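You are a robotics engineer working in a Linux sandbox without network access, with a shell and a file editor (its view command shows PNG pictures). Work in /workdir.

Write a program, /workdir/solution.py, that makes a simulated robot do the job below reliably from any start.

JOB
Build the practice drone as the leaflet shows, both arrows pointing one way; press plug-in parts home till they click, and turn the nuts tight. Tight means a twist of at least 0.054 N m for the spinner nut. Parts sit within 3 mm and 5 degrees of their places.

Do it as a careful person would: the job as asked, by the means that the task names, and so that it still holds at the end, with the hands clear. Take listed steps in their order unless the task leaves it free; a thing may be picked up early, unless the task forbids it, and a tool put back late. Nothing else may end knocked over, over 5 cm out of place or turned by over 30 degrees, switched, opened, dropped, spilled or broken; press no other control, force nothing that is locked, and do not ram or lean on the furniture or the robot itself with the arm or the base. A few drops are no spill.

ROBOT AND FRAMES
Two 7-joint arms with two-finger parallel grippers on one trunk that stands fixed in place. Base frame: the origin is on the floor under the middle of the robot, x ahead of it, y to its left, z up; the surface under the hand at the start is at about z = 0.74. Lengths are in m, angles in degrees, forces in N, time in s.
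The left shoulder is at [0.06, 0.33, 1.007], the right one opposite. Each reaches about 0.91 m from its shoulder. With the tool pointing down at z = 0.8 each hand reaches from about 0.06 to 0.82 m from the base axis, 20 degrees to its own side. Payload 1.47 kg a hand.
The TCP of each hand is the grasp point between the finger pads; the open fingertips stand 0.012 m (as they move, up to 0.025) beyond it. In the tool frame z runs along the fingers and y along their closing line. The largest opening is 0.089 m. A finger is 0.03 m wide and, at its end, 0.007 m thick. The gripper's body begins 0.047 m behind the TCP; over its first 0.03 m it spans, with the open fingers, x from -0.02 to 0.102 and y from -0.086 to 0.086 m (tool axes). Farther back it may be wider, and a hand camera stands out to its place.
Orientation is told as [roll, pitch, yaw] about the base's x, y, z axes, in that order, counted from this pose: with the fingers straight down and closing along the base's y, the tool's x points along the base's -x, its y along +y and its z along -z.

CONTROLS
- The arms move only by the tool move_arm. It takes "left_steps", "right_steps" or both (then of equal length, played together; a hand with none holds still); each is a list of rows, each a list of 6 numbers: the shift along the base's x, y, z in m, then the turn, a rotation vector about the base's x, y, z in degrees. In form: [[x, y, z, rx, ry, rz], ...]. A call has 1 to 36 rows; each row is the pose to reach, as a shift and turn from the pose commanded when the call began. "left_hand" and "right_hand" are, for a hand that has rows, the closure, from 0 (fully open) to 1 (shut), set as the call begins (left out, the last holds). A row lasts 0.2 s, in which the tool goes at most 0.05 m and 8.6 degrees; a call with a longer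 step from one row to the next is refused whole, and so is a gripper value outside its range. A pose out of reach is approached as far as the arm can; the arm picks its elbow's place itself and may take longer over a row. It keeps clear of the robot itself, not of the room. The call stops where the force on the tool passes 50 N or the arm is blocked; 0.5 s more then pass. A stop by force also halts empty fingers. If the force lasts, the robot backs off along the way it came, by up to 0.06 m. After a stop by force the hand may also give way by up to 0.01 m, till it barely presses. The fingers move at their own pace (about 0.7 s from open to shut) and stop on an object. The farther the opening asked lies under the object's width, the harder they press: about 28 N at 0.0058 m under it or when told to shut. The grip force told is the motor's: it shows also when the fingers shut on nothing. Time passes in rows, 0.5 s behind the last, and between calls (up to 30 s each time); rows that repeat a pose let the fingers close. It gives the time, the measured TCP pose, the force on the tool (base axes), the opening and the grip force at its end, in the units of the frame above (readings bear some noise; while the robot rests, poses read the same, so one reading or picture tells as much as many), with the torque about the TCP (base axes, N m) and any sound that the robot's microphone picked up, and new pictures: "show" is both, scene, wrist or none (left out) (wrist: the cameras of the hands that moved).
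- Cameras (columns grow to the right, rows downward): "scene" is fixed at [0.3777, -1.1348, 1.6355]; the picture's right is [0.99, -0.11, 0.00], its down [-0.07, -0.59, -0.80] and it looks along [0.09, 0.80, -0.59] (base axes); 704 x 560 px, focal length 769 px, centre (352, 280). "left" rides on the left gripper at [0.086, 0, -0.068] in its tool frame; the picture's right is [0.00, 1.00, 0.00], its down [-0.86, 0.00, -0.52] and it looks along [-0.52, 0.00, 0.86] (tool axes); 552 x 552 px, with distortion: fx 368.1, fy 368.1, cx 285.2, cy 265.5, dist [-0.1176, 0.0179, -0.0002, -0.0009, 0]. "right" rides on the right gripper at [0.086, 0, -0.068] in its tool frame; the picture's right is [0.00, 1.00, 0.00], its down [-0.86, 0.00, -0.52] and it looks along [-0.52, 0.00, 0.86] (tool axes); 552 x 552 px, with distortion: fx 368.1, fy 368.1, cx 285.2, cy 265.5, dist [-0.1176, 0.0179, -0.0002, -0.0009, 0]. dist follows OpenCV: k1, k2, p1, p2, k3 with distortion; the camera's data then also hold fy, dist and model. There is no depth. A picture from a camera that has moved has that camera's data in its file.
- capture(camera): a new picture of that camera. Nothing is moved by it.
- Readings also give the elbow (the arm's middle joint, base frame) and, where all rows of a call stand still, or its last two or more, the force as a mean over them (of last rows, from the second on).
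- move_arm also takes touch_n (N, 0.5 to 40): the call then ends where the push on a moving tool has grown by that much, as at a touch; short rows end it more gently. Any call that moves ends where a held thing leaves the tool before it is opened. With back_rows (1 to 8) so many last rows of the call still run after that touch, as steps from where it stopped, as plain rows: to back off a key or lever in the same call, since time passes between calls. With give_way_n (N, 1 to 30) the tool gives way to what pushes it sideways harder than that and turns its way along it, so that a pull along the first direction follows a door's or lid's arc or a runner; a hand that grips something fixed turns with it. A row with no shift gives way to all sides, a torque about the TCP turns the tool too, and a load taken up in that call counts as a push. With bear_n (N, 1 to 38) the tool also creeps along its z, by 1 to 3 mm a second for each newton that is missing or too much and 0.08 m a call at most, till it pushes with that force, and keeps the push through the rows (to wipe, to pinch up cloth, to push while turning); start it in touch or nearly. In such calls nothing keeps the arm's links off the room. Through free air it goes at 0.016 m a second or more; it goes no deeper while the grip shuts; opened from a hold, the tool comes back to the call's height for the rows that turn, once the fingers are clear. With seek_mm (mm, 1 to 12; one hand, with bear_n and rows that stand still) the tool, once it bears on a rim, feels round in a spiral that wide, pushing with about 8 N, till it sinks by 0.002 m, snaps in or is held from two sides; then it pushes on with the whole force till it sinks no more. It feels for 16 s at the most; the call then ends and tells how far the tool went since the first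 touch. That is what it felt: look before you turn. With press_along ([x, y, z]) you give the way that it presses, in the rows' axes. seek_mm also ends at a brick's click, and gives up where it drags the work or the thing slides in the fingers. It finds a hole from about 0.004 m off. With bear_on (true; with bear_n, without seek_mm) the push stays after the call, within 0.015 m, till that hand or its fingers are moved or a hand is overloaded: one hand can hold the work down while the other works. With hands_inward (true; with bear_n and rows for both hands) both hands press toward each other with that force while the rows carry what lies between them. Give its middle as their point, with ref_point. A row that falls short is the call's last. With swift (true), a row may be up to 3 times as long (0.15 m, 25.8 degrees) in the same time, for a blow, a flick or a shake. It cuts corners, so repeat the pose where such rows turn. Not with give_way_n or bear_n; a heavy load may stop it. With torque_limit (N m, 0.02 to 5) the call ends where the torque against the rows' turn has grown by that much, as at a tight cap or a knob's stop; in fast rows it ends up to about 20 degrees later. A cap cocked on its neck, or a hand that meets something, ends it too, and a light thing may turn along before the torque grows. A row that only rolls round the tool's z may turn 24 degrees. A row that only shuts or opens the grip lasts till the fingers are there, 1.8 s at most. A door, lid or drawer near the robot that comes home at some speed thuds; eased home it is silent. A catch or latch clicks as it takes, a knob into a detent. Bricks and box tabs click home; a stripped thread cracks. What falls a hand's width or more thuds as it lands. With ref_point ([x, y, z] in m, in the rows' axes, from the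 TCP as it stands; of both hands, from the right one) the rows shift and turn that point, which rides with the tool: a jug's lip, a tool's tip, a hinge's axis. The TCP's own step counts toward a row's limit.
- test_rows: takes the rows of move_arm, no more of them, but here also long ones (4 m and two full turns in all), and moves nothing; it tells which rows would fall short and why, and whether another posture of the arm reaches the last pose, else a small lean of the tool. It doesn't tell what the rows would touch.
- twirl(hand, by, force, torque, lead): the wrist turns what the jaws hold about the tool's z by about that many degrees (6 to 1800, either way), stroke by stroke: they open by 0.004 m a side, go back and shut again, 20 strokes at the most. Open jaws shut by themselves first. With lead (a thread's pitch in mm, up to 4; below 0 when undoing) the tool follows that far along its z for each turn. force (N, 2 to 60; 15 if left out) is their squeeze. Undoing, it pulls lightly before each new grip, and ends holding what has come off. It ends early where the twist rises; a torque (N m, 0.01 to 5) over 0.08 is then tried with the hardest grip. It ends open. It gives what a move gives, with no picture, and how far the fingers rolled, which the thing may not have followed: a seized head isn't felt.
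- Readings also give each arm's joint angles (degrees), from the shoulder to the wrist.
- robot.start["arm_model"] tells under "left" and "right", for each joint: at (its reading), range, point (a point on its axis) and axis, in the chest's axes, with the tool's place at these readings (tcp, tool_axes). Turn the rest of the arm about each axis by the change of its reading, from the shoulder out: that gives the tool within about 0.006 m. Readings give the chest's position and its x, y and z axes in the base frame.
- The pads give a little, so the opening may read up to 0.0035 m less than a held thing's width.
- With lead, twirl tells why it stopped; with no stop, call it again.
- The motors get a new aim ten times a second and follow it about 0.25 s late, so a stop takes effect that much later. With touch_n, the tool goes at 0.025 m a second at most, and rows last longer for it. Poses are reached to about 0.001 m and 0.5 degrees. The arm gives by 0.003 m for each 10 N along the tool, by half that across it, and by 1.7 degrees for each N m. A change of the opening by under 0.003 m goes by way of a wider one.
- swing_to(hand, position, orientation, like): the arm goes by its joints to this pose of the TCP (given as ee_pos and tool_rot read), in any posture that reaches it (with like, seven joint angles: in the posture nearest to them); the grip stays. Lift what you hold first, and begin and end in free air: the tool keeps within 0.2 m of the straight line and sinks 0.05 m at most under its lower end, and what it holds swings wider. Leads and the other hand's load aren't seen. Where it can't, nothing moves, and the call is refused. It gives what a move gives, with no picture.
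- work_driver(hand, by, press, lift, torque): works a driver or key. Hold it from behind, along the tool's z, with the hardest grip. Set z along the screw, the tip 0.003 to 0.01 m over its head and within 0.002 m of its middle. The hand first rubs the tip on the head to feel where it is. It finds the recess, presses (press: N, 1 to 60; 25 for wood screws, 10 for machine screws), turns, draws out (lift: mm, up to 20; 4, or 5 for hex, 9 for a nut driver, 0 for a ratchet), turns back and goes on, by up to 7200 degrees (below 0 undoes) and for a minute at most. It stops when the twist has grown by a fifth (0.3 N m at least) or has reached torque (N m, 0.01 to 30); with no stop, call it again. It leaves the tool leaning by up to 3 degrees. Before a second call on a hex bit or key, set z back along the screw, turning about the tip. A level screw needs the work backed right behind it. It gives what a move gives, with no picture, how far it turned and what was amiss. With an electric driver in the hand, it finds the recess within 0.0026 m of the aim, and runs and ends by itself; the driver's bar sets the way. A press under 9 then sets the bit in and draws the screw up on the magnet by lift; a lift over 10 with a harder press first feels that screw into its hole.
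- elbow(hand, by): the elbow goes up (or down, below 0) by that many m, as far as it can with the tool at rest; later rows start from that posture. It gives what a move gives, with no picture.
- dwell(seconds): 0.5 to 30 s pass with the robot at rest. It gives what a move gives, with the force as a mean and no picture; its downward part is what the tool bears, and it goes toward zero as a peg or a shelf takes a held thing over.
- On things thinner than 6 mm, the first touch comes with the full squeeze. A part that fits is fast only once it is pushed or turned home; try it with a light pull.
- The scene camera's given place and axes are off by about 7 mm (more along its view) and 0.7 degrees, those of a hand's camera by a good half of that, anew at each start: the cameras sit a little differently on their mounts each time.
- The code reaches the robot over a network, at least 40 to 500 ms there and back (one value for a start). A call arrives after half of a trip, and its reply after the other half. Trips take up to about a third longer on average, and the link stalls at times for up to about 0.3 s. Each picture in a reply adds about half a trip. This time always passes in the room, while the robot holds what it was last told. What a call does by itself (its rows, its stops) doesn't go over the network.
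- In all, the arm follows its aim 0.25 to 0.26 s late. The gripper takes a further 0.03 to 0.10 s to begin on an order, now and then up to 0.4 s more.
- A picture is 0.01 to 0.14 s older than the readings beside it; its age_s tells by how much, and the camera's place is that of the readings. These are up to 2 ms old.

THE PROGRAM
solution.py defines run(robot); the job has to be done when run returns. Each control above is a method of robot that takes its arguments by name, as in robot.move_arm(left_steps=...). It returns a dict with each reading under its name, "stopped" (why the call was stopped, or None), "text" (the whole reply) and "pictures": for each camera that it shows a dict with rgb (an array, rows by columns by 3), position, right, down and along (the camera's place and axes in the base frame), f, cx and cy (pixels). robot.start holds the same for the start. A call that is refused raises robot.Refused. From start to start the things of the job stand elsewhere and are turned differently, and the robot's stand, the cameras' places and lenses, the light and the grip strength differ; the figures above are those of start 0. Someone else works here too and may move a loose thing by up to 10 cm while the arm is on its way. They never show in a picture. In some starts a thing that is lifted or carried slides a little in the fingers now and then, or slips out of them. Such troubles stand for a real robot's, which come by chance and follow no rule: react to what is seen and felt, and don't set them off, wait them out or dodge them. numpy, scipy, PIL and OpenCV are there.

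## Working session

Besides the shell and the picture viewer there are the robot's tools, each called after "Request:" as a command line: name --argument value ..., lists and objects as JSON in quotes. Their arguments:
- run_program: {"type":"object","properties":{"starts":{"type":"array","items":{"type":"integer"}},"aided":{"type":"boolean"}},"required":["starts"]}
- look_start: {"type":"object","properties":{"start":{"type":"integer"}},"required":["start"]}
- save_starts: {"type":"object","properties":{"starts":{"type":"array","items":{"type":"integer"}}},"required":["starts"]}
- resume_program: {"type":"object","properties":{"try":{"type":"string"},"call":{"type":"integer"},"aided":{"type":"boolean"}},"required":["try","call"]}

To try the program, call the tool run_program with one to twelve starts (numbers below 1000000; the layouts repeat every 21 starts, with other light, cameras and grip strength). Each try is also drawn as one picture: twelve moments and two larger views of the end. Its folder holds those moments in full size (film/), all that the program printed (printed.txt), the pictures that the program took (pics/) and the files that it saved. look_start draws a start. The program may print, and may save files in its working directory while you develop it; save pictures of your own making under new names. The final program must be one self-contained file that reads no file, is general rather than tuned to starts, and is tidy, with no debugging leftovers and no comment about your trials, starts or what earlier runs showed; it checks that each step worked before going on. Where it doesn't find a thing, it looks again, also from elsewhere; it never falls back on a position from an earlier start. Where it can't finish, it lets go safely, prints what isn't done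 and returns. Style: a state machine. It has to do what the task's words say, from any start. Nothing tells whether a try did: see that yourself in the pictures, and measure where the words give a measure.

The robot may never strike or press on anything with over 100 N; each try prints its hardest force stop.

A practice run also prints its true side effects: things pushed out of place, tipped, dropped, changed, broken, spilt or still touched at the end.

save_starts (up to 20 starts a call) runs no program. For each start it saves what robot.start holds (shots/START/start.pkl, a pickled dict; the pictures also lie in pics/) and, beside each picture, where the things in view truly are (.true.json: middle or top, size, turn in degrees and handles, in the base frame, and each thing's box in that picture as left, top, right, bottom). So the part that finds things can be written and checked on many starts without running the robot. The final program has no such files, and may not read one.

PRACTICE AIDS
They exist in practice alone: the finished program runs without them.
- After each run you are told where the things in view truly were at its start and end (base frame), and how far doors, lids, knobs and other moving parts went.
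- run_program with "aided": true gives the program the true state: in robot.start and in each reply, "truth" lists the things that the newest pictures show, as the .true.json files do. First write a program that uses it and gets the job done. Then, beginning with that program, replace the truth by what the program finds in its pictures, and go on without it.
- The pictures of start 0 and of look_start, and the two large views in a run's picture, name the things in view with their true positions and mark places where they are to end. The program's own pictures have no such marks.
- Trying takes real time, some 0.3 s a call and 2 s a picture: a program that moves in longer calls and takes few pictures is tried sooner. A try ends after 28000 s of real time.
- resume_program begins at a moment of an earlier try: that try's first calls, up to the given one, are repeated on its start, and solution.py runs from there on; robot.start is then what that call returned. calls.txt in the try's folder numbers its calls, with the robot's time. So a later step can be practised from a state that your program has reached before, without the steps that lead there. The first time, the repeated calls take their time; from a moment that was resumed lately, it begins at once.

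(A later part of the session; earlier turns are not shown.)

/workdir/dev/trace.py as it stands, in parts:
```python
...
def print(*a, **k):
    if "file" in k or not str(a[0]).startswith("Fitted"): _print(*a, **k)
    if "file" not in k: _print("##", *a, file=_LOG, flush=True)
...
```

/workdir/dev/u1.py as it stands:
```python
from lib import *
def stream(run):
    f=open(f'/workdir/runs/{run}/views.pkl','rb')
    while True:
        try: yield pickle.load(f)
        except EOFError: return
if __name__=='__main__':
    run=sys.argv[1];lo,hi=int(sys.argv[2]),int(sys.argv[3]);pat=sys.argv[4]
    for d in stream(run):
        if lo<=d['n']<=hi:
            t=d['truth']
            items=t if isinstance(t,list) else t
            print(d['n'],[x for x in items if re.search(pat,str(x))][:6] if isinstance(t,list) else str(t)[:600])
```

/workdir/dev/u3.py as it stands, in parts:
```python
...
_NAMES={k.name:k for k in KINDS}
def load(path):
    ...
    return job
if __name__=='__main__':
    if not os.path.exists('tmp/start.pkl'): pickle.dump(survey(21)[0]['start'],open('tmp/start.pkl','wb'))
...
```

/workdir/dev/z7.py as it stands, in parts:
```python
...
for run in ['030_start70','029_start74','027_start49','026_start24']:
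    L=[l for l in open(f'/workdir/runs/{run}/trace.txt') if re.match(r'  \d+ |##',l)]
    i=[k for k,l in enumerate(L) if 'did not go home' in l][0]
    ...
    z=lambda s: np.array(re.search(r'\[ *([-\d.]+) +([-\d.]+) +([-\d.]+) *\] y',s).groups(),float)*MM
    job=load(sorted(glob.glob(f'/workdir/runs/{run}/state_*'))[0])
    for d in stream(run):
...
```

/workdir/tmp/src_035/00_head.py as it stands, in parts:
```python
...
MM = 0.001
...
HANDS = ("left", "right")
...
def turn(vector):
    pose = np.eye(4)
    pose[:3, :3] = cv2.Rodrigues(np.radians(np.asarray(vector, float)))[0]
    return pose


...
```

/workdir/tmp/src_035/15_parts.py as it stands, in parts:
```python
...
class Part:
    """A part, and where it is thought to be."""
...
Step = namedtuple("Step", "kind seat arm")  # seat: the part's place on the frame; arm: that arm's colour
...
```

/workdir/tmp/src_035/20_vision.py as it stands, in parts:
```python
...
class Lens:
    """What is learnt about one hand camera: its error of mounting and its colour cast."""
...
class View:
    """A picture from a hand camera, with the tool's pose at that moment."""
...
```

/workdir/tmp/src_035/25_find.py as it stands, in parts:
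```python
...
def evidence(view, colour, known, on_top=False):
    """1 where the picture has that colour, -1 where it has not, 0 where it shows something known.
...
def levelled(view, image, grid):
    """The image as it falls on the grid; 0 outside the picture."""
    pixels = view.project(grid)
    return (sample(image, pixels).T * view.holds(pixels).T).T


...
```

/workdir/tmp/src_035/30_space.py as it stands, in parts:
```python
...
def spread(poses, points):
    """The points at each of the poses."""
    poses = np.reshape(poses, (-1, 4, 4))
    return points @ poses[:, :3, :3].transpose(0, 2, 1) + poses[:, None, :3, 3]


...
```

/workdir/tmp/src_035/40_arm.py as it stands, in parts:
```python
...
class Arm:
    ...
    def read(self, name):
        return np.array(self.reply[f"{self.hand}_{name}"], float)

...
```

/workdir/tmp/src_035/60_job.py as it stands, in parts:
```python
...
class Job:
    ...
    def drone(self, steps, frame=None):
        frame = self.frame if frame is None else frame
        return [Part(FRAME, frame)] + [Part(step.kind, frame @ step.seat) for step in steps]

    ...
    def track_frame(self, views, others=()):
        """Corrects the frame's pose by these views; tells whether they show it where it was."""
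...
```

View /workdir/tmp/p.png

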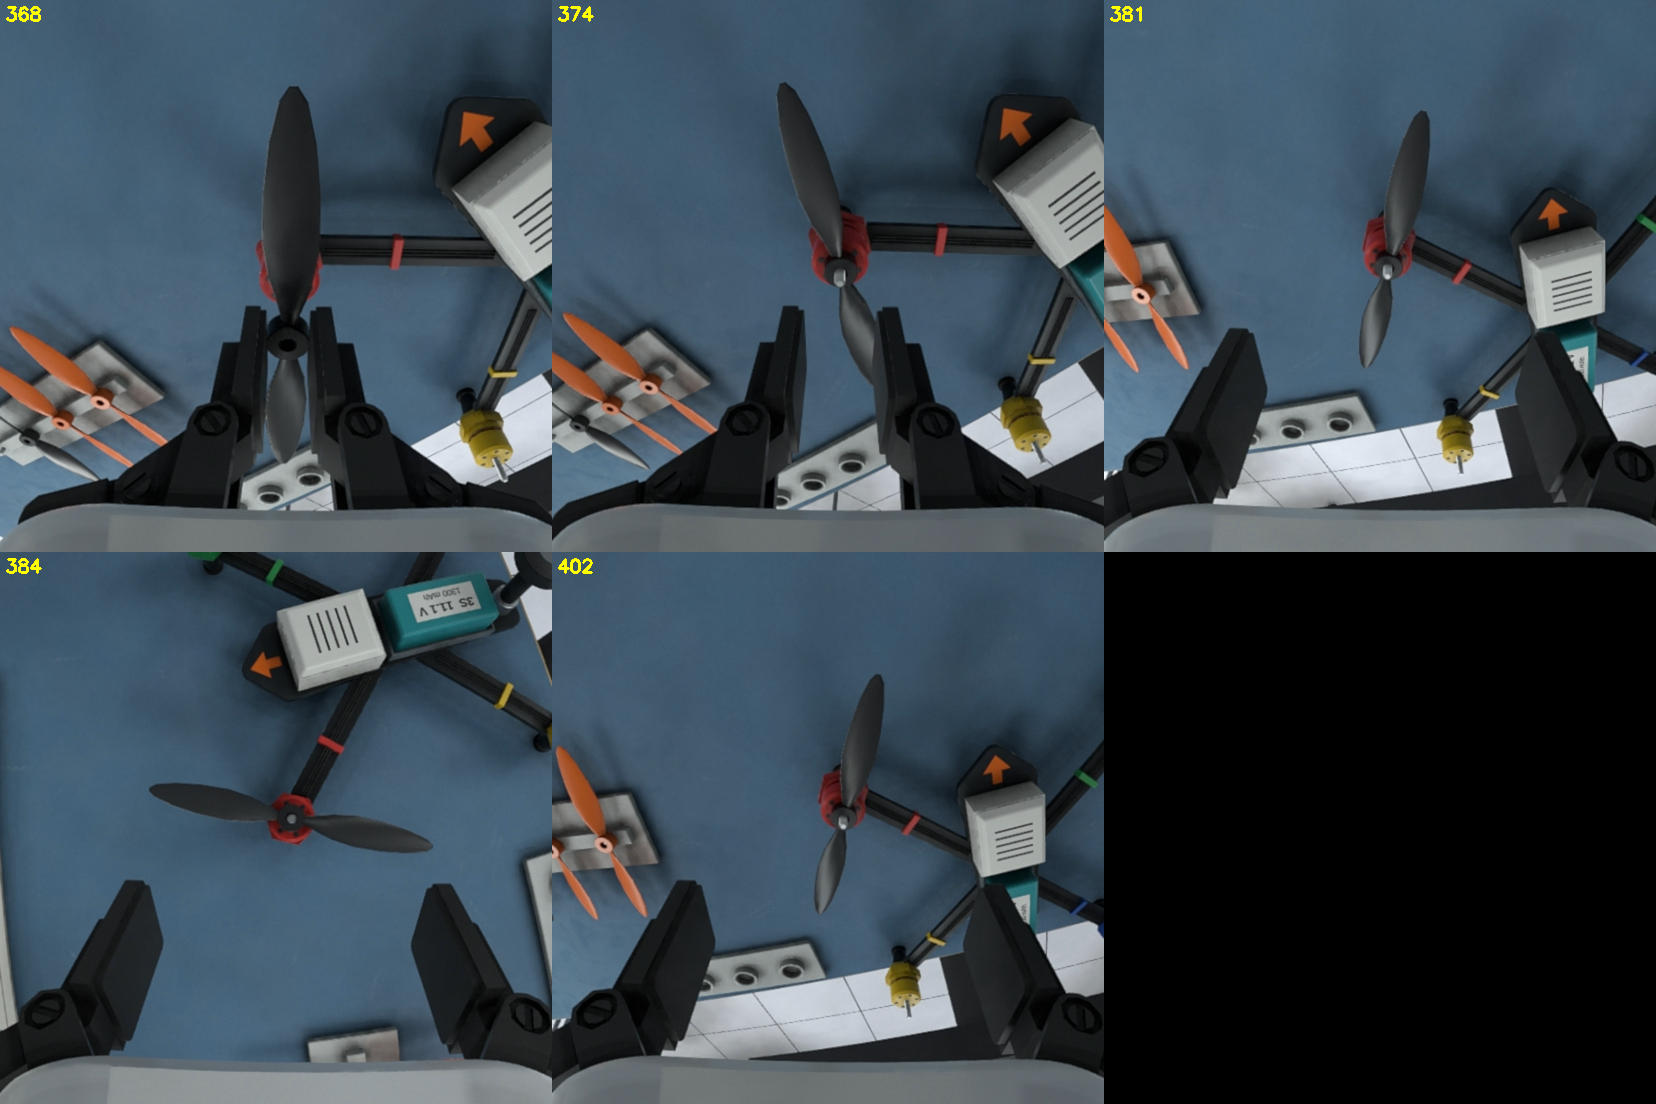

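```bash
cd /workdir && cat src/25_find.py | sed -n 1,140p; cat dev/lib.py | head -40; cat dev/z8.py | head -40
```

```text
# ---------------------------------------------------------------- finding things

SUPPORTS = np.array([0, 8, 16]) * MM  # the table, a holder, the propeller rack
FLOORS = np.array([22, 46]) * MM  # added to these, they give the heights at which a part may lie on the drone


def disc(radius):
    return cv2.getStructuringElement(cv2.MORPH_ELLIPSE, (2 * int(max(1, radius)) + 1,) * 2)


def silhouettes(view, things):
    mask = np.zeros(view.rgb.shape[:2], np.uint8)
    for thing in things:
        for solid in thing.solids:
            pixels = np.clip(view.project(apply(thing.pose, solid.points)), -3000, 3000)
            cv2.fillConvexPoly(mask, cv2.convexHull(pixels.astype(np.int32)), 1)
    return mask


def evidence(view, colour, known, on_top=False):
    """1 where the picture has that colour, -1 where it has not, 0 where it shows something known.

    With on_top the colour also counts in front of known things that look different.
    """
    scale = view.focal[0] / (place(view.camera)[2] - TABLE)
    mask, value = view.mask(colour), view.image.max(axis=2)
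    red, green, blue = cv2.split(cv2.GaussianBlur(np.log(view.image + 1), (0, 0), 1))
    if colour == "metal":  # a small patch, bluer than a holder or less blue than the table
        tint, window = blue - red, np.ones((int(26 * MM * scale) | 1,) * 2, np.uint8)
        mask = (cv2.morphologyEx(tint, cv2.MORPH_TOPHAT, window) > 0.035) & (tint < 0.2)
        mask |= (cv2.morphologyEx(np.minimum(tint, 0.5), cv2.MORPH_BLACKHAT, window) > 0.1) & (tint < 0.38)
        mask &= (value > 45) & (tint > -0.03) & (abs(green - red - 0.6 * tint) < 0.05)
    elif colour == "white":  # a small patch, or with dark stripes close by, unlike a holder
        mask = cv2.morphologyEx(mask, cv2.MORPH_CLOSE, disc(2.5 * MM * scale))
        stripes = mask * np.float32(cv2.morphologyEx(value, cv2.MORPH_BLACKHAT, disc(2.5 * MM * scale)) > 30)
        plain = np.uint8(cv2.blur(stripes, (int(18 * MM * scale),) * 2) < 0.2)
        pale = cv2.morphologyEx(view.mask("grey"), cv2.MORPH_CLOSE, disc(2.5 * MM * scale))
        rims = [rim for layer in (mask, pale) for rim in cv2.findContours(layer, cv2.RETR_LIST, cv2.CHAIN_APPROX_SIMPLE)[0]
                if max(cv2.boundingRect(rim)[2:]) < 0.11 * scale and cv2.contourArea(rim, True) < 0 and view.holds(rim, 1).all()]
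        mask &= cv2.distanceTransform(plain, cv2.DIST_L2, 3) < 24 * MM * scale
        for rim in rims:
            cv2.fillPoly(mask, [rim], 1)
    elif colour == "black":
        mask = (mask > 0) & (value < 90)
    mask = cv2.morphologyEx(mask.astype(np.uint8), cv2.MORPH_OPEN, disc(1.5 * MM * scale))
    alike = {"metal": ("metal", "grey"), "white": ("white", "grey")}.get(colour, (colour,))
    mimics = [Seen([solid for solid in thing.solids if solid.colour in alike or not on_top], thing.pose) for thing in known]
    present, absent = (np.float32(view.clear > cv2.dilate(silhouettes(view, things), disc(2))) for things in (mimics, known))
    return np.where(mask, present, -absent)


def level_grid(centre, half, cell):
    xs, ys = (np.arange(-n, n + 1) * cell for n in np.ceil(np.ones(2) * half / cell))
    return centre + np.stack(np.meshgrid(xs, ys, [0]), axis=-1)[:, :, 0]


def levelled(view, image, grid):
    """The image as it falls on the grid; 0 outside the picture."""
    pixels = view.project(grid)
    return (sample(image, pixels).T * view.holds(pixels).T).T


def stencil(kind, attitude, sight, cell):
    """The part seen from sight, cast on the level of its middle: positive on its colour, negative around."""
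    pose = attitude @ shift(-kind.middle)
    eye = apply(inverse(pose), sight)
    size = 2 * int(np.ceil((kind.radius + 12 * MM) / cell)) + 1
    drawing, fine = np.zeros((4 * size,) * 2, np.uint8), cell / 4
    for solid in kind.solids:
        if solid.colour == kind.colour or not kind.solids[0].hides(eye, solid.middle[None])[0]:
            points = apply(pose, solid.points)
            cast = sight[:2] + (points - sight)[:, :2] * sight[2] / (sight[2] - points[:, 2:])
            cv2.fillConvexPoly(drawing, cv2.convexHull(np.int32(cast / fine + 2 * size)), 1 + (solid.colour != kind.colour))
    inside = drawing == 1
    around = cv2.distanceTransform(np.uint8(~inside), cv2.DIST_L2, 3) < 6 * MM / fine
    around &= ~inside if kind.colour in HUES else drawing == 0
    weights = inside / max(inside.sum(), 1) - around / max(around.sum(), 1)
    return 8 * cv2.resize(np.float32(weights), (size, size), interpolation=cv2.INTER_AREA)


def likeness(kind, attitude, layers, cell):
    """For each cell, how well the part so turned explains the layers: (line of sight, levelled evidence)."""
    hits, seen = 0, 0.1
    for sight, image in layers:
        weights = stencil(kind, attitude, sight, cell)
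        hits = hits + cv2.filter2D(image, -1, weights, borderType=cv2.BORDER_CONSTANT)
        seen = seen + cv2.filter2D(np.float32(image != 0), -1, abs(weights), borderType=cv2.BORDER_CONSTANT)
    return hits / np.maximum(seen, 0.7 * len(layers))


def attitudes(kind, rest):
    period = kind.period if tilt(rest) < 1 else 360
    count = max(6, int(np.radians(period) * kind.radius / (9 * MM))) if period else 1
    return [turn(Z * yaw) @ moved_to(rest, 0) for yaw in np.arange(count) * period / count]


def showing(views, point, known=()):
    """The views that show the point, the nearest first."""
    def shows(view):
        pixel = view.project(point)
        return view.holds(pixel, 10) and view.clear[int(pixel[1]), int(pixel[0])] and not hidden(view, point[None], known)[0]

    return sorted(filter(shows, views), key=lambda view: length(place(view.camera) - point))


def tilt(pose):
    return angle_between(pose[:3, 2], Z)


def likely_spots(kind, proofs, centre, half, supports):
    """Where on the table the kind may be, the likeliest spot first; it is most expected at the centre."""
    cell, merits, grids = 3 * MM, [], []
    for rest, support in itertools.product(kind.rests[:2], supports[1:2] if len(kind.rests) > 1 else supports[::2]):
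        grid = level_grid(np.r_[centre[:2], TABLE + support + apply(rest, kind.middle)[2]], half, cell)
        images = np.array([levelled(view, proof, grid) for view, proof in proofs.items()])
        layer = 10 * Z, images.sum(axis=0) / (abs(images).sum(axis=0) + 0.3)
        merits.append(np.max([likeness(kind, attitude, [layer], cell) for attitude in attitudes(kind, rest)], axis=0))
        grids.append(grid)
    grids = np.reshape(grids, (-1, 3))
    merits = np.ravel(merits) * np.where(length(grids[:, :2] - centre[:2]) < 0.02, 1.3, 1)
    while merits.max() > (0.1 if kind is NUT else 0.25):
        spot = grids[merits.argmax()]
        merits[length((grids - spot)[:, :2]) < min(1.5 * kind.radius, 30 * MM)] = 0
        yield spot


def examine(kind, proofs, spot, known, supports, axis):
    """The way of resting near that spot that best explains the pictures, if any does; axis: where the part should point."""
    views = showing(proofs, spot, known)[:4]
    cell = np.clip(kind.radius / 14, 1.2 * MM, 3 * MM)
    guesses = []
    for rest, support in itertools.product(kind.rests if views else [], supports):
        middle = np.r_[spot[:2], TABLE + support + apply(rest, kind.middle)[2]]
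        grid = level_grid(middle, kind.radius + 25 * MM, cell)
        layers = [(place(view.camera) - middle, levelled(view, proofs[view], grid)) for view in views]
        for attitude in attitudes(kind, rest):
            merit = likeness(kind, attitude, layers, cell) * (length(grid - middle) < 18 * MM)
            pose = shift(grid[np.unravel_index(merit.argmax(), merit.shape)]) @ attitude @ shift(-kind.middle)
            guesses.append((merit.max() - support - 0.1 * (angle_between(pose[:3, 2], axis) > 20), pose, id(rest)))
    guesses = sorted((guess for guess in guesses if guess[0] > 0.4), key=lambda guess: -guess[0])
import glob,os,sys,pickle,time,types
sys.path.insert(0,'/workdir/dev')
exec(''.join(open(f).read() for f in sorted(glob.glob('/workdir/src/*.py'))))
from mont import mont
np.set_printoptions(suppress=True,linewidth=220)
def old(files,lenses):
    out=[]
    for f in files:
        d=pickle.load(open(f,'rb'));p=d['pic'];r=d['read']
        h=d.get('hand') or ('left' if np.linalg.norm(p['position']-r['left_ee_pos'])<0.13 else 'right')
        v=View(p,lenses[h],r[h+'_grip_width']);v.hand=h;v.name=f;v.truth=r.get('truth');out.append(v)
    return out
def draw(v,solids,pose,others=(),size=380,reach=3,pad=15):
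    e=match_edges(v,solids,pose,reach,others);uv=v.project(apply(pose,e.points))
    al=np.clip(v.project(apply(pose,corners(solids))),0,552)
    c=(al.min(0)+al.max(0))/2;r=(al.max(0)-al.min(0)).max()/2+pad;k=size/2/r
    im=cv2.warpAffine(np.clip(v.rgb*v.lens.gain*1.2,0,255).astype(np.uint8)[:,:,::-1].copy(),np.array([[k,0,size/2-k*c[0]],[0,k,size/2-k*c[1]]]),(size,size),flags=cv2.INTER_CUBIC)
    m=np.full(len(uv),9.);m[e.found]=abs(misses(e,pose))
    for q,mm in zip(uv,m): cv2.circle(im,tuple(int(x) for x in np.round(((q-c)*k+size/2))),1,(0,255,0) if mm<1.1 else (0,0,255),-1)
    return im
def fitdims(make,P,groups,fixed=(),lenses=(),reaches=(6,4,3,2,2),sig=3):
    names=[k for k in P if k not in fixed];x=np.zeros(len(names)+3*len(groups)+7*len(lenses));n=len(names)
    e0=[l.error.copy() for l in lenses];P=dict(P)
    def mk(d): return make(types.SimpleNamespace(**{**P,**{k:P[k]+v*(.03 if k=='tw' else 1) for k,v in zip(names,d)}}))
    def poses(x):
        for i,l in enumerate(lenses): l.error=e0[i]+x[n+3*len(groups)+7*i:][:7]*[1,1,1,1,1,1,0]
        return [nudged(g[1],np.r_[x[n+3*i:n+3*i+2]*MM,0,0,0,x[n+3*i+2]]) for i,g in enumerate(groups)]
    for reach in reaches:
        S=mk(x[:n]);Ps=poses(x);M=[(i,match_edges(v,S,Ps[i],reach)) for i,g in enumerate(groups) for v in g[0]]
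        SS=[mk(x[:n]+.02*np.eye(n)[k]) for k in range(n)];J=[]
        D=[np.array([(lambda d:d*(length(d)<1e-4)[:,None])(T[j].points[length(s.points[:,None]-T[j].points).argmin(1)]-s.points) for T in SS])/.02 for j,s in enumerate(S)]
        for i,e in M:
            pts=e.points[e.found];nr=e.normals[e.found];A=[];B=[];DA=[];DB=[]
            for j,s in enumerate(S):
                r=cv2.convexHull(np.clip(e.view.project(apply(Ps[i],s.points)),-900,1400).astype(np.float32),returnPoints=False)[:,0];q=np.roll(r,-1)
                A.append(s.points[r]);B.append(s.points[q]);DA.append(D[j][:,r]);DB.append(D[j][:,q])
            A=np.concatenate(A);B=np.concatenate(B);DA=np.concatenate(DA,1);DB=np.concatenate(DB,1)
            f=np.clip(((pts[:,None]-A)*(B-A)).sum(2)/(length(B-A)**2+1e-15),0,1);k=length(pts[:,None]-A-f[...,None]*(B-A)).argmin(1);f=f[np.arange(len(k)),k][:,None]
            d=DA[:,k]*(1-f)+DB[:,k]*f
            J.append((((e.view.project(apply(Ps[i],pts+d*.1))-e.view.project(apply(Ps[i],pts)))*nr).sum(2)*10).T)
import re,glob,collections,numpy as np
A=[];B=collections.defaultdict(list)
for f in sorted(glob.glob('/workdir/runs/0[23][0789]*/trace.txt')):
    if f[14:17]<'027': continue
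    S=collections.defaultdict(list)
    for l in open(f):
        m=re.match(r'(\w+) \[(.*)\]',l)
        if m: st,kind=m[1],m[2]
        m=re.match(r"  \d+ [\d.]+ (\w) move_1 .*wrist.*F\[ *(\S+) +(\S+) +([-\d.]+)",l)
        if m and st in('survey','inspect'): S[m[1]].append(float(m[4]))
        if m and st in('line_up','carry'): B[kind.split()[-1]].append(float(m[4]))
    A+=[(np.mean(v),np.std(v)) for v in S.values()]
A=np.array(A);print(A.min(0),A.max(0))
print({k:(round(np.mean(v),2),round(np.std(v),2)) for k,v in B.items()})
```

```bash
cd /workdir && cat src/15_parts.py; cat dev/ed.py
```

```text
# ---------------------------------------------------------------- the kit
# Sizes are in millimetres. Every part stands on z = 0; the frame's nose points along +y.

class Kind:
    """A sort of part: its looks, how it can come to rest and where it is gripped.

    period: the turn about its axis after which it is the same (0 if it is round).
    widths: its width across y and, if it may be gripped so too, across x.
    band: the heights between which the pads may hold it.
    """

    def __init__(self, name, solids, period, widths, band, tumbles):
        self.name, self.solids, self.period = name, solids, period
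        self.colour = solids[0].colour
        self.widths, self.band = np.array(widths) * MM, np.array(band) * MM
        self.points = corners(solids)
        self.middle = Z * (solids[0].points[:, 2].min() + solids[0].points[:, 2].max()) / 2
        self.radius = length(self.points - self.middle).max()
        self.area = ConvexHull(self.points[:, :2]).volume
        self.rests = [self.set_on(turn(tumble), 0) for tumble in [(0, 0, 0), *tumbles]]

    def bottom(self, pose):
        return apply(pose, self.points)[:, 2].min()

    def set_on(self, pose, level):
        return raised(pose, level - self.bottom(pose))


class Part:
    """A part, and where it is thought to be."""

    def __init__(self, kind, pose):
        self.kind, self.solids, self.pose = kind, kind.solids, pose
        self.axis = Z  # where it pointed when it was last set down

    @property
    def middle(self):
        return apply(self.pose, self.kind.middle)


def arrow(colour, tail, neck, tip, shaft, head, z):
    return [slab(colour, [(0, tip), (head, neck)], z, z + 0.2), slab(colour, [(shaft, tail), (shaft, neck)], z, z + 0.2)]


def motor(colour):
    solids = [lathe(colour, [(14, 8), (14, 28), (12.3, 29.5)]),
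              lathe("metal", [(9.5, 0), (9.5, 8)], sides=6),
              lathe("metal", [(2.4, 29), (2.4, 45.4), (1.5, 46.4)], sides=12)]
    solids += [spun(lathe("black", [(1.5, 29.5), (1.5, 29.7)], (9.6, 0), 10), 60 * k) for k in range(6)]
    return Kind(f"{colour} motor", solids, 60, [28], (11, 28), [(90, 0, 0), (54, 0, 0)])


def propeller(colour, pitch):
    chords = [(8, 2.6), (20, 6.1), (32, 8.6), (45, 9.1), (60, 8.1), (75, 5.8), (85, 1.8)]
    blade = Solid(colour, [(x, i * y, 4.6 + i * y * pitch + z) for x, y in chords for i in (-1, 1) for z in (-0.4, 0.4)])
    solids = [lathe(colour, [(7.9, 0), (7.9, 8.9)]), blade, spun(blade, 180),
              lathe("metal", [(3, 8.9), (3, 9.1)], sides=12)]
    return Kind(f"{colour} propeller", solids, 180, [16], (1.5, 9), [])


def rotor(colour):
    """A motor that has its propeller and nut on; it is held by the nut."""
    solids = [*MOTORS[colour].solids, lifted(PROPELLERS[colour].solids[0], 29.5), lifted(NUT.solids[0], 38.5)]
    return Kind(f"{colour} rotor", solids, 60, [16], (40.5, 49.9), [(90, 0, 0)])


ARM_ANGLES = {"red": 45, "green": -45, "blue": -135, "yellow": 135}
SOCKETS = {colour: apply(turn(Z * angle), Y * 150) for colour, angle in ARM_ANGLES.items()}


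def frame_solids():
    solids = [slab("black", [(3.3, 108.3), (28.4, 85), (28.4, -59.5), (19.5, -93), (14, -99.6)], 25.2, 30),
              block("grey", [(20.8, 25.8, 30), (20.8, 25.8, 36.2)], (0, 47)),
              block("grey", [(20.9, 39.5, 30), (20.9, 39.5, 39)], (0, -30)),
              lathe("grey", [(8.8, 30), (8.8, 41.9)], (0, -86)),
              *arrow("orange", 81.3, 90.7, 102.9, 3.5, 10.2, 30)]
    for colour, angle in ARM_ANGLES.items():
        solids += [lathe(colour, [(13.7, 24.2), (17.75, 30), (17.75, 38)], SOCKETS[colour], 6),
                   spun(slab("black", [(8.2, 30), (8.2, 138)], 25.8, 29.1), angle),
                   spun(slab(colour, [(8.8, 90.65), (8.8, 95.2)], 25.1, 32.1), angle),
                   lathe("black", [(8, 0), (8, 24.2)], SOCKETS[colour], 12)]
    return solids


SIDES = [(90, 0, 0), (0, 90, 0), (180, 0, 0)]
FRAME = Kind("frame", frame_solids(), 360, [57], (20, 30), [])
CONTROLLER = Kind("flight controller",
                  [block("purple", [(17.75, 17.75, 6.2), (17.75, 17.75, 16.4), (17, 17, 17)]),
                   block("black", [(9, 3.5, 0), (9, 3.5, 6.2)]), *arrow("white", -13.7, -1.8, 13.6, 3.7, 11, 17)],
                  360, [36, 36], (8, 16.4), [*SIDES, (-90, 0, 0), (0, -90, 0), (23, 0, 0), (-23, 0, 0)])
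CANOPY = Kind("canopy",
              [block("white", [(24.1, 29.1, 0), (24.1, 29.1, 20.3), (18.6, 23.6, 25.3)]),
               *[block("black", [(12.9, 0.75, 25.3), (12.9, 0.75, 25.5)], (0, 6 * k)) for k in range(-2, 3)]],
              180, [58, 48], (7, 20.3), SIDES)
BATTERY = Kind("battery",
               [block("teal", [(15.8, 34, 0), (17.25, 35.55, 1.6), (17.25, 35.55, 22.7), (15.8, 34, 24)]),
                block("white", [(10, 23, 24), (10, 23, 24.2)])],
               180, [71, 34.5], (11, 22.7), SIDES)
MAST = Kind("antenna mast",
            [lathe("black", [(19, 49), (19, 57.5), (15.3, 60.9)]), lathe("black", [(6.4, 10.9), (6.4, 49)], sides=12),
             lathe("metal", [(3.9, 0), (3.9, 10.9)], sides=12), lathe("grey", [(11, 60.9), (11, 61.2)])],
            0, [38], (46, 57.5), [(72, 0, 0), (62, 0, 0), (180, 0, 0)])
NUT = Kind("spinner nut",
           [lathe("metal", [(7.9, 0), (7.9, 11.4), (7.5, 14), (5.7, 18), (3.1, 21), (0.8, 22.7)])],
           0, [16], (2, 11.4), [(90, 0, 0)])
MOTORS = {colour: motor(colour) for colour in ARM_ANGLES}
BLACK_PROPELLER, ORANGE_PROPELLER = propeller("black", -0.28), propeller("orange", 0.28)
PROPELLERS = {"red": BLACK_PROPELLER, "blue": BLACK_PROPELLER, "green": ORANGE_PROPELLER, "yellow": ORANGE_PROPELLER}
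ROTORS = {colour: rotor(colour) for colour in ARM_ANGLES}
THREADED = (NUT, *ROTORS.values())
PLUGGED = (CONTROLLER, CANOPY, BATTERY, MAST, *MOTORS.values(), *ROTORS.values())
SWEEP = [lathe("black", [(86, 0), (86, 8)])]  # the space that a spinning propeller takes

Step = namedtuple("Step", "kind seat arm")  # seat: the part's place on the frame; arm: that arm's colour
LEAFLET = [Step(CONTROLLER, shift(np.array([0, 47, 31]) * MM), None),
           Step(CANOPY, shift(np.array([0, 47, 30]) * MM), None),
           Step(BATTERY, shift(np.array([0, -30, 30]) * MM), None),
           *[Step(MOTORS[c], shift((SOCKETS[c] + Z * 31) * MM), c) for c in MOTORS],
           Step(MAST, shift(np.array([0, -86, 31]) * MM), None),
           *[Step(PROPELLERS[c], shift((SOCKETS[c] + Z * 60.5) * MM), c) for c in PROPELLERS],
           *[Step(NUT, shift((SOCKETS[c] + Z * 69.5) * MM), c) for c in MOTORS]]


import glob
def sub(a,b,n=1):
    fs=[f for f in glob.glob('/workdir/src/*.py')+['/workdir/dev/trace.py'] if a in open(f).read()]
    assert sum(open(f).read().count(a) for f in fs)==n,(a,[(f,open(f).read().count(a)) for f in fs])
    for f in fs:
        s=open(f).read();open(f,'w').write(s.replace(a,b))
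def redef(name,text,where=None):
    import re
    fs=[f for f in glob.glob('/workdir/src/*.py') if re.search(rf'^ *(def|class) {name}[(:]',open(f).read(),re.M) and (where is None or where in f)];assert len(fs)==1,(name,fs)
    L=open(fs[0]).read().split('\n');ids=[i for i,l in enumerate(L) if re.match(rf' *(def|class) {name}[(:]',l)];assert len(ids)==1,(name,ids)
    i=ids[0];ind=len(L[i])-len(L[i].lstrip());j=i+1
    while j<len(L) and (not L[j].strip() or len(L[j])-len(L[j].lstrip())>ind): j+=1
    if text:
        while not L[j-1].strip(): j-=1
    L[i:j]=text.strip('\n').split('\n') if text else []
    open(fs[0],'w').write('\n'.join(L))
```

```bash
cd /workdir && ls runs/*/views.pkl | tr '\n' ' '; df -h . | tail -1; cat > dev/p1.py <<'E'
from u1 import *
from u3 import load,_NAMES
import re
def mkview(d):
    p=dict(d['pic']);p['rgb']=cv2.imdecode(p['rgb'],1);l=Lens();a=d['state']['arms'][HANDS.index(d['hand']) if isinstance(HANDS,(list,tuple)) else list(HANDS).index(d['hand'])];l.error,l.gain=a[0],a[1]
    return View(p,l,d['opening'])
def setjob(job,s):
    job.frame=s['frame'];job.done,job.todo=([Step(_NAMES[n],q,a) for n,q,a in s[key]] for key in('done','todo'))
    job.loose=[Part(_NAMES[n],p) for n,p in s['loose']];job.part=None if s['part'] is None else job.loose[s['part']]
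def checks(run,pat='propeller'):
    L=open(f'/workdir/runs/{run}/trace.txt').read().split('\n')
    return [int(L[i+1].split()[0]) for i,l in enumerate(L) if l.startswith('check') and pat in l]
if __name__=='__main__':
  for run in sys.argv[1:]:
    ns=checks(run);job=load(sorted(glob.glob(f'/workdir/runs/{run}/state_*'))[0])
    for d in stream(run):
        if d['n'] in ns:
            v=mkview(d);setjob(job,d['state']);step=job.todo[0];o=f"{run} {d['n']} {step.kind.colour}"
            for rep in 0,1:
                poses = [step.seat @ turn(Z * yaw) for yaw in range(0, 180, 3)]
                blades = np.array([(x, y, 4.6) for x in np.r_[-70:-29:5, 30:71:5] for y in (-5, 0, 5)]) * MM
                points = spread(job.frame @ poses, blades)
                votes = levelled(v, evidence(v, step.kind.colour, job.drone([])), points).sum(axis=1)
                o+=f" | v0 {votes[0]:.0f} max {votes.max():.0f} at {votes.argmax()*3}"
                job.track_frame([v],job.drone([step])[1:])
            print(o)
E
cd dev && python p1.py $(cd ../runs; ls -d 036*)
```

```text
runs/015_start21/views.pkl runs/015_start22/views.pkl runs/015_start31/views.pkl runs/015_start34/views.pkl runs/016_start21/views.pkl runs/017_start22/views.pkl runs/017_start23/views.pkl runs/017_start24/views.pkl runs/017_start30/views.pkl runs/017_start32/views.pkl runs/017_start36/views.pkl runs/017_start37/views.pkl runs/017_start38/views.pkl runs/018_start21/views.pkl runs/019_start21/views.pkl runs/020_start21/views.pkl runs/021_start21/views.pkl runs/021_start33/views.pkl runs/022_start40/views.pkl runs/022_start41/views.pkl runs/023_start25/views.pkl runs/023_start26/views.pkl runs/023_start27/views.pkl runs/023_start31/views.pkl runs/023_start34/views.pkl runs/023_start35/views.pkl runs/023_start39/views.pkl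 runs/023_start40/views.pkl runs/024_start21/views.pkl runs/024_start22/views.pkl runs/024_start24/views.pkl runs/024_start28/views.pkl runs/024_start29/views.pkl runs/024_start32/views.pkl runs/024_start33/views.pkl runs/024_start41/views.pkl runs/025_start42/views.pkl runs/025_start43/views.pkl runs/025_start44/views.pkl runs/025_start51/views.pkl runs/025_start53/views.pkl runs/025_start57/views.pkl runs/025_start58/views.pkl runs/025_start59/views.pkl runs/026_start21/views.pkl runs/026_start22/views.pkl runs/026_start24/views.pkl runs/026_start28/views.pkl runs/026_start29/views.pkl runs/026_start33/views.pkl runs/026_start41/views.pkl runs/026_start53/views.pkl runs/027_start45/views.pkl runs/027_start46/views.pkl runs/027_start47/views.pkl runs/027_start48/views.pkl runs/027_start49/views.pkl runs/027_start50/views.pkl runs/027_start52/views.pkl runs/027_start54/views.pkl runs/028_start55/views.pkl runs/028_start56/views.pkl runs/028_start60/views.pkl runs/028_start61/views.pkl runs/028_start62/views.pkl runs/028_start68/views.pkl runs/028_start69/views.pkl runs/028_start73/views.pkl runs/029_start63/views.pkl runs/029_start64/views.pkl runs/029_start65/views.pkl runs/029_start72/views.pkl runs/029_start74/views.pkl runs/029_start80/views.pkl runs/029_start90/views.pkl runs/029_start94/views.pkl runs/030_start66/views.pkl runs/030_start67/views.pkl runs/030_start70/views.pkl runs/030_start71/views.pkl runs/030_start75/views.pkl runs/030_start77/views.pkl runs/030_start78/views.pkl runs/030_start79/views.pkl runs/033_start70/views.pkl runs/034_start70/views.pkl runs/035_start70/views.pkl runs/036_start76/views.pkl runs/036_start81/views.pkl runs/036_start82/views.pkl runs/036_start83/views.pkl runs/036_start86/views.pkl runs/036_start89/views.pkl runs/036_start91/views.pkl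 runs/036_start93/views.pkl /dev/vda        252G   12G   70G  15% /
036_start76 307 black | v0 13 max 14 at 3 | v0 13 max 15 at 3
036_start76 333 black | v0 20 max 21 at 177 | v0 35 max 35 at 3
036_start76 359 orange | v0 50 max 50 at 0 | v0 52 max 52 at 0
036_start76 385 orange | v0 51 max 51 at 0 | v0 51 max 51 at 0
036_start81 371 black | v0 52 max 52 at 0 | v0 52 max 52 at 0
036_start81 397 black | v0 44 max 44 at 0 | v0 44 max 44 at 0
036_start81 422 orange | v0 40 max 40 at 0 | v0 40 max 40 at 0
036_start81 447 orange | v0 53 max 53 at 0 | v0 53 max 53 at 0
036_start82 310 black | v0 34 max 34 at 0 | v0 35 max 35 at 0
036_start82 336 black | v0 33 max 33 at 0 | v0 33 max 33 at 0
036_start82 362 orange | v0 54 max 54 at 0 | v0 54 max 54 at 0
036_start82 386 orange | v0 50 max 50 at 0 | v0 50 max 50 at 0
036_start83 628 black | v0 47 max 47 at 0 | v0 47 max 47 at 0
036_start83 653 black | v0 53 max 53 at 0 | v0 53 max 53 at 0
036_start83 679 orange | v0 45 max 45 at 0 | v0 45 max 45 at 0
036_start83 705 orange | v0 41 max 49 at 3 | v0 41 max 48 at 3
036_start86 426 black | v0 26 max 26 at 0 | v0 26 max 26 at 0
036_start86 598 black | v0 21 max 21 at 0 | v0 20 max 20 at 0
036_start86 623 orange | v0 50 max 50 at 0 | v0 50 max 50 at 0
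036_start86 649 orange | v0 53 max 53 at 0 | v0 52 max 52 at 0
036_start89 376 black | v0 24 max 24 at 0 | v0 22 max 22 at 0
036_start89 402 black | v0 42 max 44 at 177 | v0 43 max 45 at 177
036_start89 428 orange | v0 48 max 48 at 0 | v0 51 max 51 at 0
036_start89 454 orange | v0 24 max 31 at 3 | v0 29 max 43 at 3
036_start91 409 black | v0 46 max 46 at 0 | v0 46 max 46 at 0
036_start91 435 black | v0 25 max 30 at 177 | v0 49 max 49 at 0
036_start91 461 orange | v0 54 max 54 at 0 | v0 53 max 53 at 0
036_start91 488 orange | v0 49 max 49 at 0 | v0 49 max 49 at 0
036_start93 374 black | v0 -25 max -1 at 9 | v0 -41 max 22 at 15
```

```bash
cd /workdir && for s in 89 91; do n=$(grep -n "passed its limit" runs/036_start$s/trace.txt | head -1 | cut -d: -f1); echo "== $s"; sed -n "$((n-9)),$((n+12))p" runs/036_start$s/trace.txt | grep -v genexpr | cut -c1-330; done
```

```text
== 89
     fit/track_frame 0.96 n239 d[-0.3  0.3  0. ][0. 0. 0.]
     fit/missed 0.76 n70 d[ 0.7 -0.2  0.2][ 0.   0.  -0.2]
set_nut [spinner nut] real 1538
  563 1581.5 l move_6  [399.4 241.5 109. ] y-15.5 t0.2 F[ 0.6  0.  -0.3] w15.5 J=[ 34 150  12  42 -10]   
  564 1584.5 l move_12 {'touch_n': 3} [400.4 240.8  98.8] y-15.5 t0.2 F[-1.   0.  -0.4] w15.5 J=[ 34 151  11  40  -9] ['pop'] the force on the tool changed by as much as was asked 
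tighten [spinner nut] real 1542
  565 1616.5 l twirl {'by': 900, 'force': 12, 'torque': 0.08, 'lead': 0.8} [400.2 240.8  97.9] y14.1 t0.6 F[0.9 0.5 0.8] w15.9 J=[ 20 151   6  39  24]  the force on the tool passed its limit at 50 N (the readings are from after the stop) {'stops so far': '1, the hardest at 50 N', 'fingers rolled': 510.0, 'strokes': 4}
  566 1618.0 l move_3 {'hand': 0.73} [400.  240.8  97.7] y14.1 t0.6 F[-1.1  0.1  0.1] w24.4 J=[ 20 151   6  39  24]   {'stops so far': '1, the hardest at 50 N'}
  567 1618.8 l move_1  [399.3 240.8  98.7] y14.1 t0.1 F[-1.1  0.3  0.6] w24.4 J=[ 20 151   6  39  24]   {'stops so far': '1, the hardest at 50 N'}
  568 1668.2 l twirl {'by': 900, 'force': 20, 'torque': 0.08, 'lead': 0.8} [400.2 240.7  97.2] y-166.2 t0.6 F[-0.4 -0.8  0. ] w24.8 J=[  -5  152   -2   38 -150]   {'stops so far': '1, the hardest at 50 N', 'fingers rolled': 900.0, 'strokes': 6}
  569 1669.5 l move_3 {'hand': 0.73} [400.2 240.7  97.2] y-166.2 t0.6 F[-1.   0.2  0. ] w23.9 J=[  -5  152   -2   38 -150]   {'stops so far': '1, the hardest at 50 N'}
  570 1670.3 l move_1  [400.1 241.9  98.1] y-166.2 t0.1 F[-0.1  0.5  0.1] w23.9 J=[  -6  151   -2   38 -150]   {'stops so far': '1, the hardest at 50 N'}
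  571 1734.0 l twirl {'by': 900, 'force': 20, 'torque': 0.08, 'lead': 0.8} [400.4 240.8  95.4] y10.1 t0.3 F[0.2 0.1 0.9] w24.6 J=[ 10 152   2  38  23]  the twist at the wrist rose to the torque asked for {'stops so far': '1, the hardest at 50 N', 'fingers rolled': 771.0, 'strokes': 7}
  572 1735.2 l move_3 {'hand': 0.73} [400.4 240.8  95.4] y10.1 t0.3 F[ 0.   0.3 -0.2] w24.6 J=[ 10 152   2  38  23]   {'stops so far': '1, the hardest at 50 N'}
  573 1736.2 l move_2  [400.  240.8  98.7] y10.1 t0.3 F[-0.8 -0.3  0. ] w24.6 J=[ 10 151   2  38  23]   {'stops so far': '1, the hardest at 50 N'}
press_motor [spinner nut] real 1675
  574 1737.9 l move_4 {'hand': 1.0} [400.1 240.8  98.9] y10.1 t0.3 F[ 0.7  0.  -0.6] w15.8 J=[ 10 151   2  38  23]   {'stops so far': '1, the hardest at 50 N'}
  575 1739.5 l move_5  [400.3 240.9  98.7] y13.6 t0.1 F[-1.1  0.1  2.5] w15.8 J=[ 10 151   3  38  26]   {'stops so far': '1, the hardest at 50 N'}
  576 1740.8 l move_3 {'hand': 0.77} [400.4 240.8  97.4] y13.7 t0.1 F[ 1.4 -0.4  0. ] w19.5 J=[ 10 151   3  38  26]   {'stops so far': '1, the hardest at 50 N'}
== 91
     fit/track_frame 0.89 n309 d[0.5 0.4 0. ][ 0.  0. -0.]
     fit/missed 0.71 n70 d[ 0.1  0.1 -0.3][ 0.   0.  -0.1]
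set_nut [spinner nut] real 1470
  582 1530.1 r move_6  [651.3 -80.4 108.8] y18.4 t0.1 F[-0.7  0.5 -0.7] w15.4 J=[ 25  78 -19  63  15]   
  583 1533.2 r move_12 {'touch_n': 3} [651.  -80.  100.6] y18.3 t0.1 F[-0.1  0.7  0.6] w15.4 J=[ 25  79 -19  62  15]  the force on the tool changed by as much as was asked 
tighten [spinner nut] real 1475
  584 1549.8 r twirl {'by': 900, 'force': 12, 'torque': 0.08, 'lead': 0.8} [650.3 -79.7  99.9] y-142.0 t0.1 F[-0.3 -0.2  0. ] w15.4 J=[-11  80   9  60 160] ['pop'] it has come off its thread and is still held {'fingers rolled': 340.0, 'strokes': 3}
  585 1551.5 r move_3 {'hand': 0.73} [650.2 -79.7  99.7] y-141.9 t0.3 F[0.6 0.4 0. ] w23.6 J=[-14  80  11  60 159]   
  586 1552.3 r move_1  [650.  -80.7  98.8] y-141.9 t0.3 F[ 0.  -0.5  0.5] w23.6 J=[-14  80  11  60 159]   
  587 1560.8 r twirl {'by': 900, 'force': 12, 'torque': 0.08, 'lead': 0.8} [648.5 -81.   98.9] y38.1 t0.1 F[-0.1 -0.3 -0.7] w18.3 J=[ 18  80 -14  60  -8]  the force on the tool passed its limit at 50 N (the readings are from after the stop) {'stops so far': '1, the hardest at 50 N', 'fingers rolled': 0.0, 'strokes': 0}
  588 1562.3 r move_3 {'hand': 0.73} [648.4 -81.1  99. ] y38.0 t0.0 F[-0.1 -0.8  0. ] w24.2 J=[ 18  80 -14  60  -8]   {'stops so far': '1, the hardest at 50 N'}
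  589 1563.1 r move_1  [648.4 -81.1  99. ] y38.0 t0.0 F[0.6 0.2 0.2] w24.2 J=[ 18  80 -14  60  -8]   {'stops so far': '1, the hardest at 50 N'}
  590 1612.5 r twirl {'by': 900, 'force': 12, 'torque': 0.08, 'lead': 0.8} [650.  -78.3  97. ] y-142.4 t0.1 F[-0.2  0.  -0.3] w24.8 J=[-21  80  16  60 156]   {'stops so far': '1, the hardest at 50 N', 'fingers rolled': 900.0, 'strokes': 6}
  591 1613.8 r move_3 {'hand': 0.73} [650.  -78.3  97. ] y-142.4 t0.1 F[-0.6 -0.3  0.3] w24.8 J=[-21  80  16  60 156]   {'stops so far': '1, the hardest at 50 N'}
  592 1614.6 r move_1  [650.  -78.2  98.3] y-142.4 t0.1 F[-0.2 -0.8 -0.9] w24.8 J=[-21  80  16  61 156]   {'stops so far': '1, the hardest at 50 N'}
  593 1670.3 r twirl {'by': 900, 'force': 20, 'torque': 0.08, 'lead': 0.8} [649.1 -78.3  97. ] y-142.7 t0.6 F[-0.1 -0.3  0.4] w24.8 J=[-23  81  17  60 156]   {'stops so far': '1, the hardest at 50 N', 'fingers rolled': 900.0, 'strokes': 6}
  594 1671.6 r move_3 {'hand': 0.73} [649.1 -78.3  97. ] y-142.7 t0.6 F[ 0.3 -0.1 -0.3] w24.8 J=[-23  81  17  60 156]   {'stops so far': '1, the hardest at 50 N'}
  595 1672.4 r move_1  [649.1 -78.8  98.5] y-142.7 t0.2 F[-0.3 -0.5  0.5] w24.8 J=[-22  80  17  61 156]   {'stops so far': '1, the hardest at 50 N'}
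  596 1691.8 r twirl {'by': 900, 'force': 20, 'torque': 0.08, 'lead': 0.8} [649.  -78.3  98.7] y14.7 t0.3 F[0.4 0.7 0.4] w24.8 J=[ 6 80 -5 60 11]  the twist at the wrist rose to the torque asked for {'stops so far': '1, the hardest at 50 N', 'fingers rolled': 12.0, 'strokes': 2}
  597 1693.1 r move_3 {'hand': 0.73} [649.1 -78.3  98.7] y14.7 t0.3 F[ 0.2 -0.8 -0.3] w24.8 J=[ 6 80 -5 60 11]   {'stops so far': '1, the hardest at 50 N'}
  598 1694.0 r move_1  [649.  -78.3  98.7] y14.7 t0.3 F[ 0.2  0.9 -0.6] w24.8 J=[ 6 80 -5 60 11]   {'stops so far': '1, the hardest at 50 N'}
press_motor [spinner nut] real 1623
```

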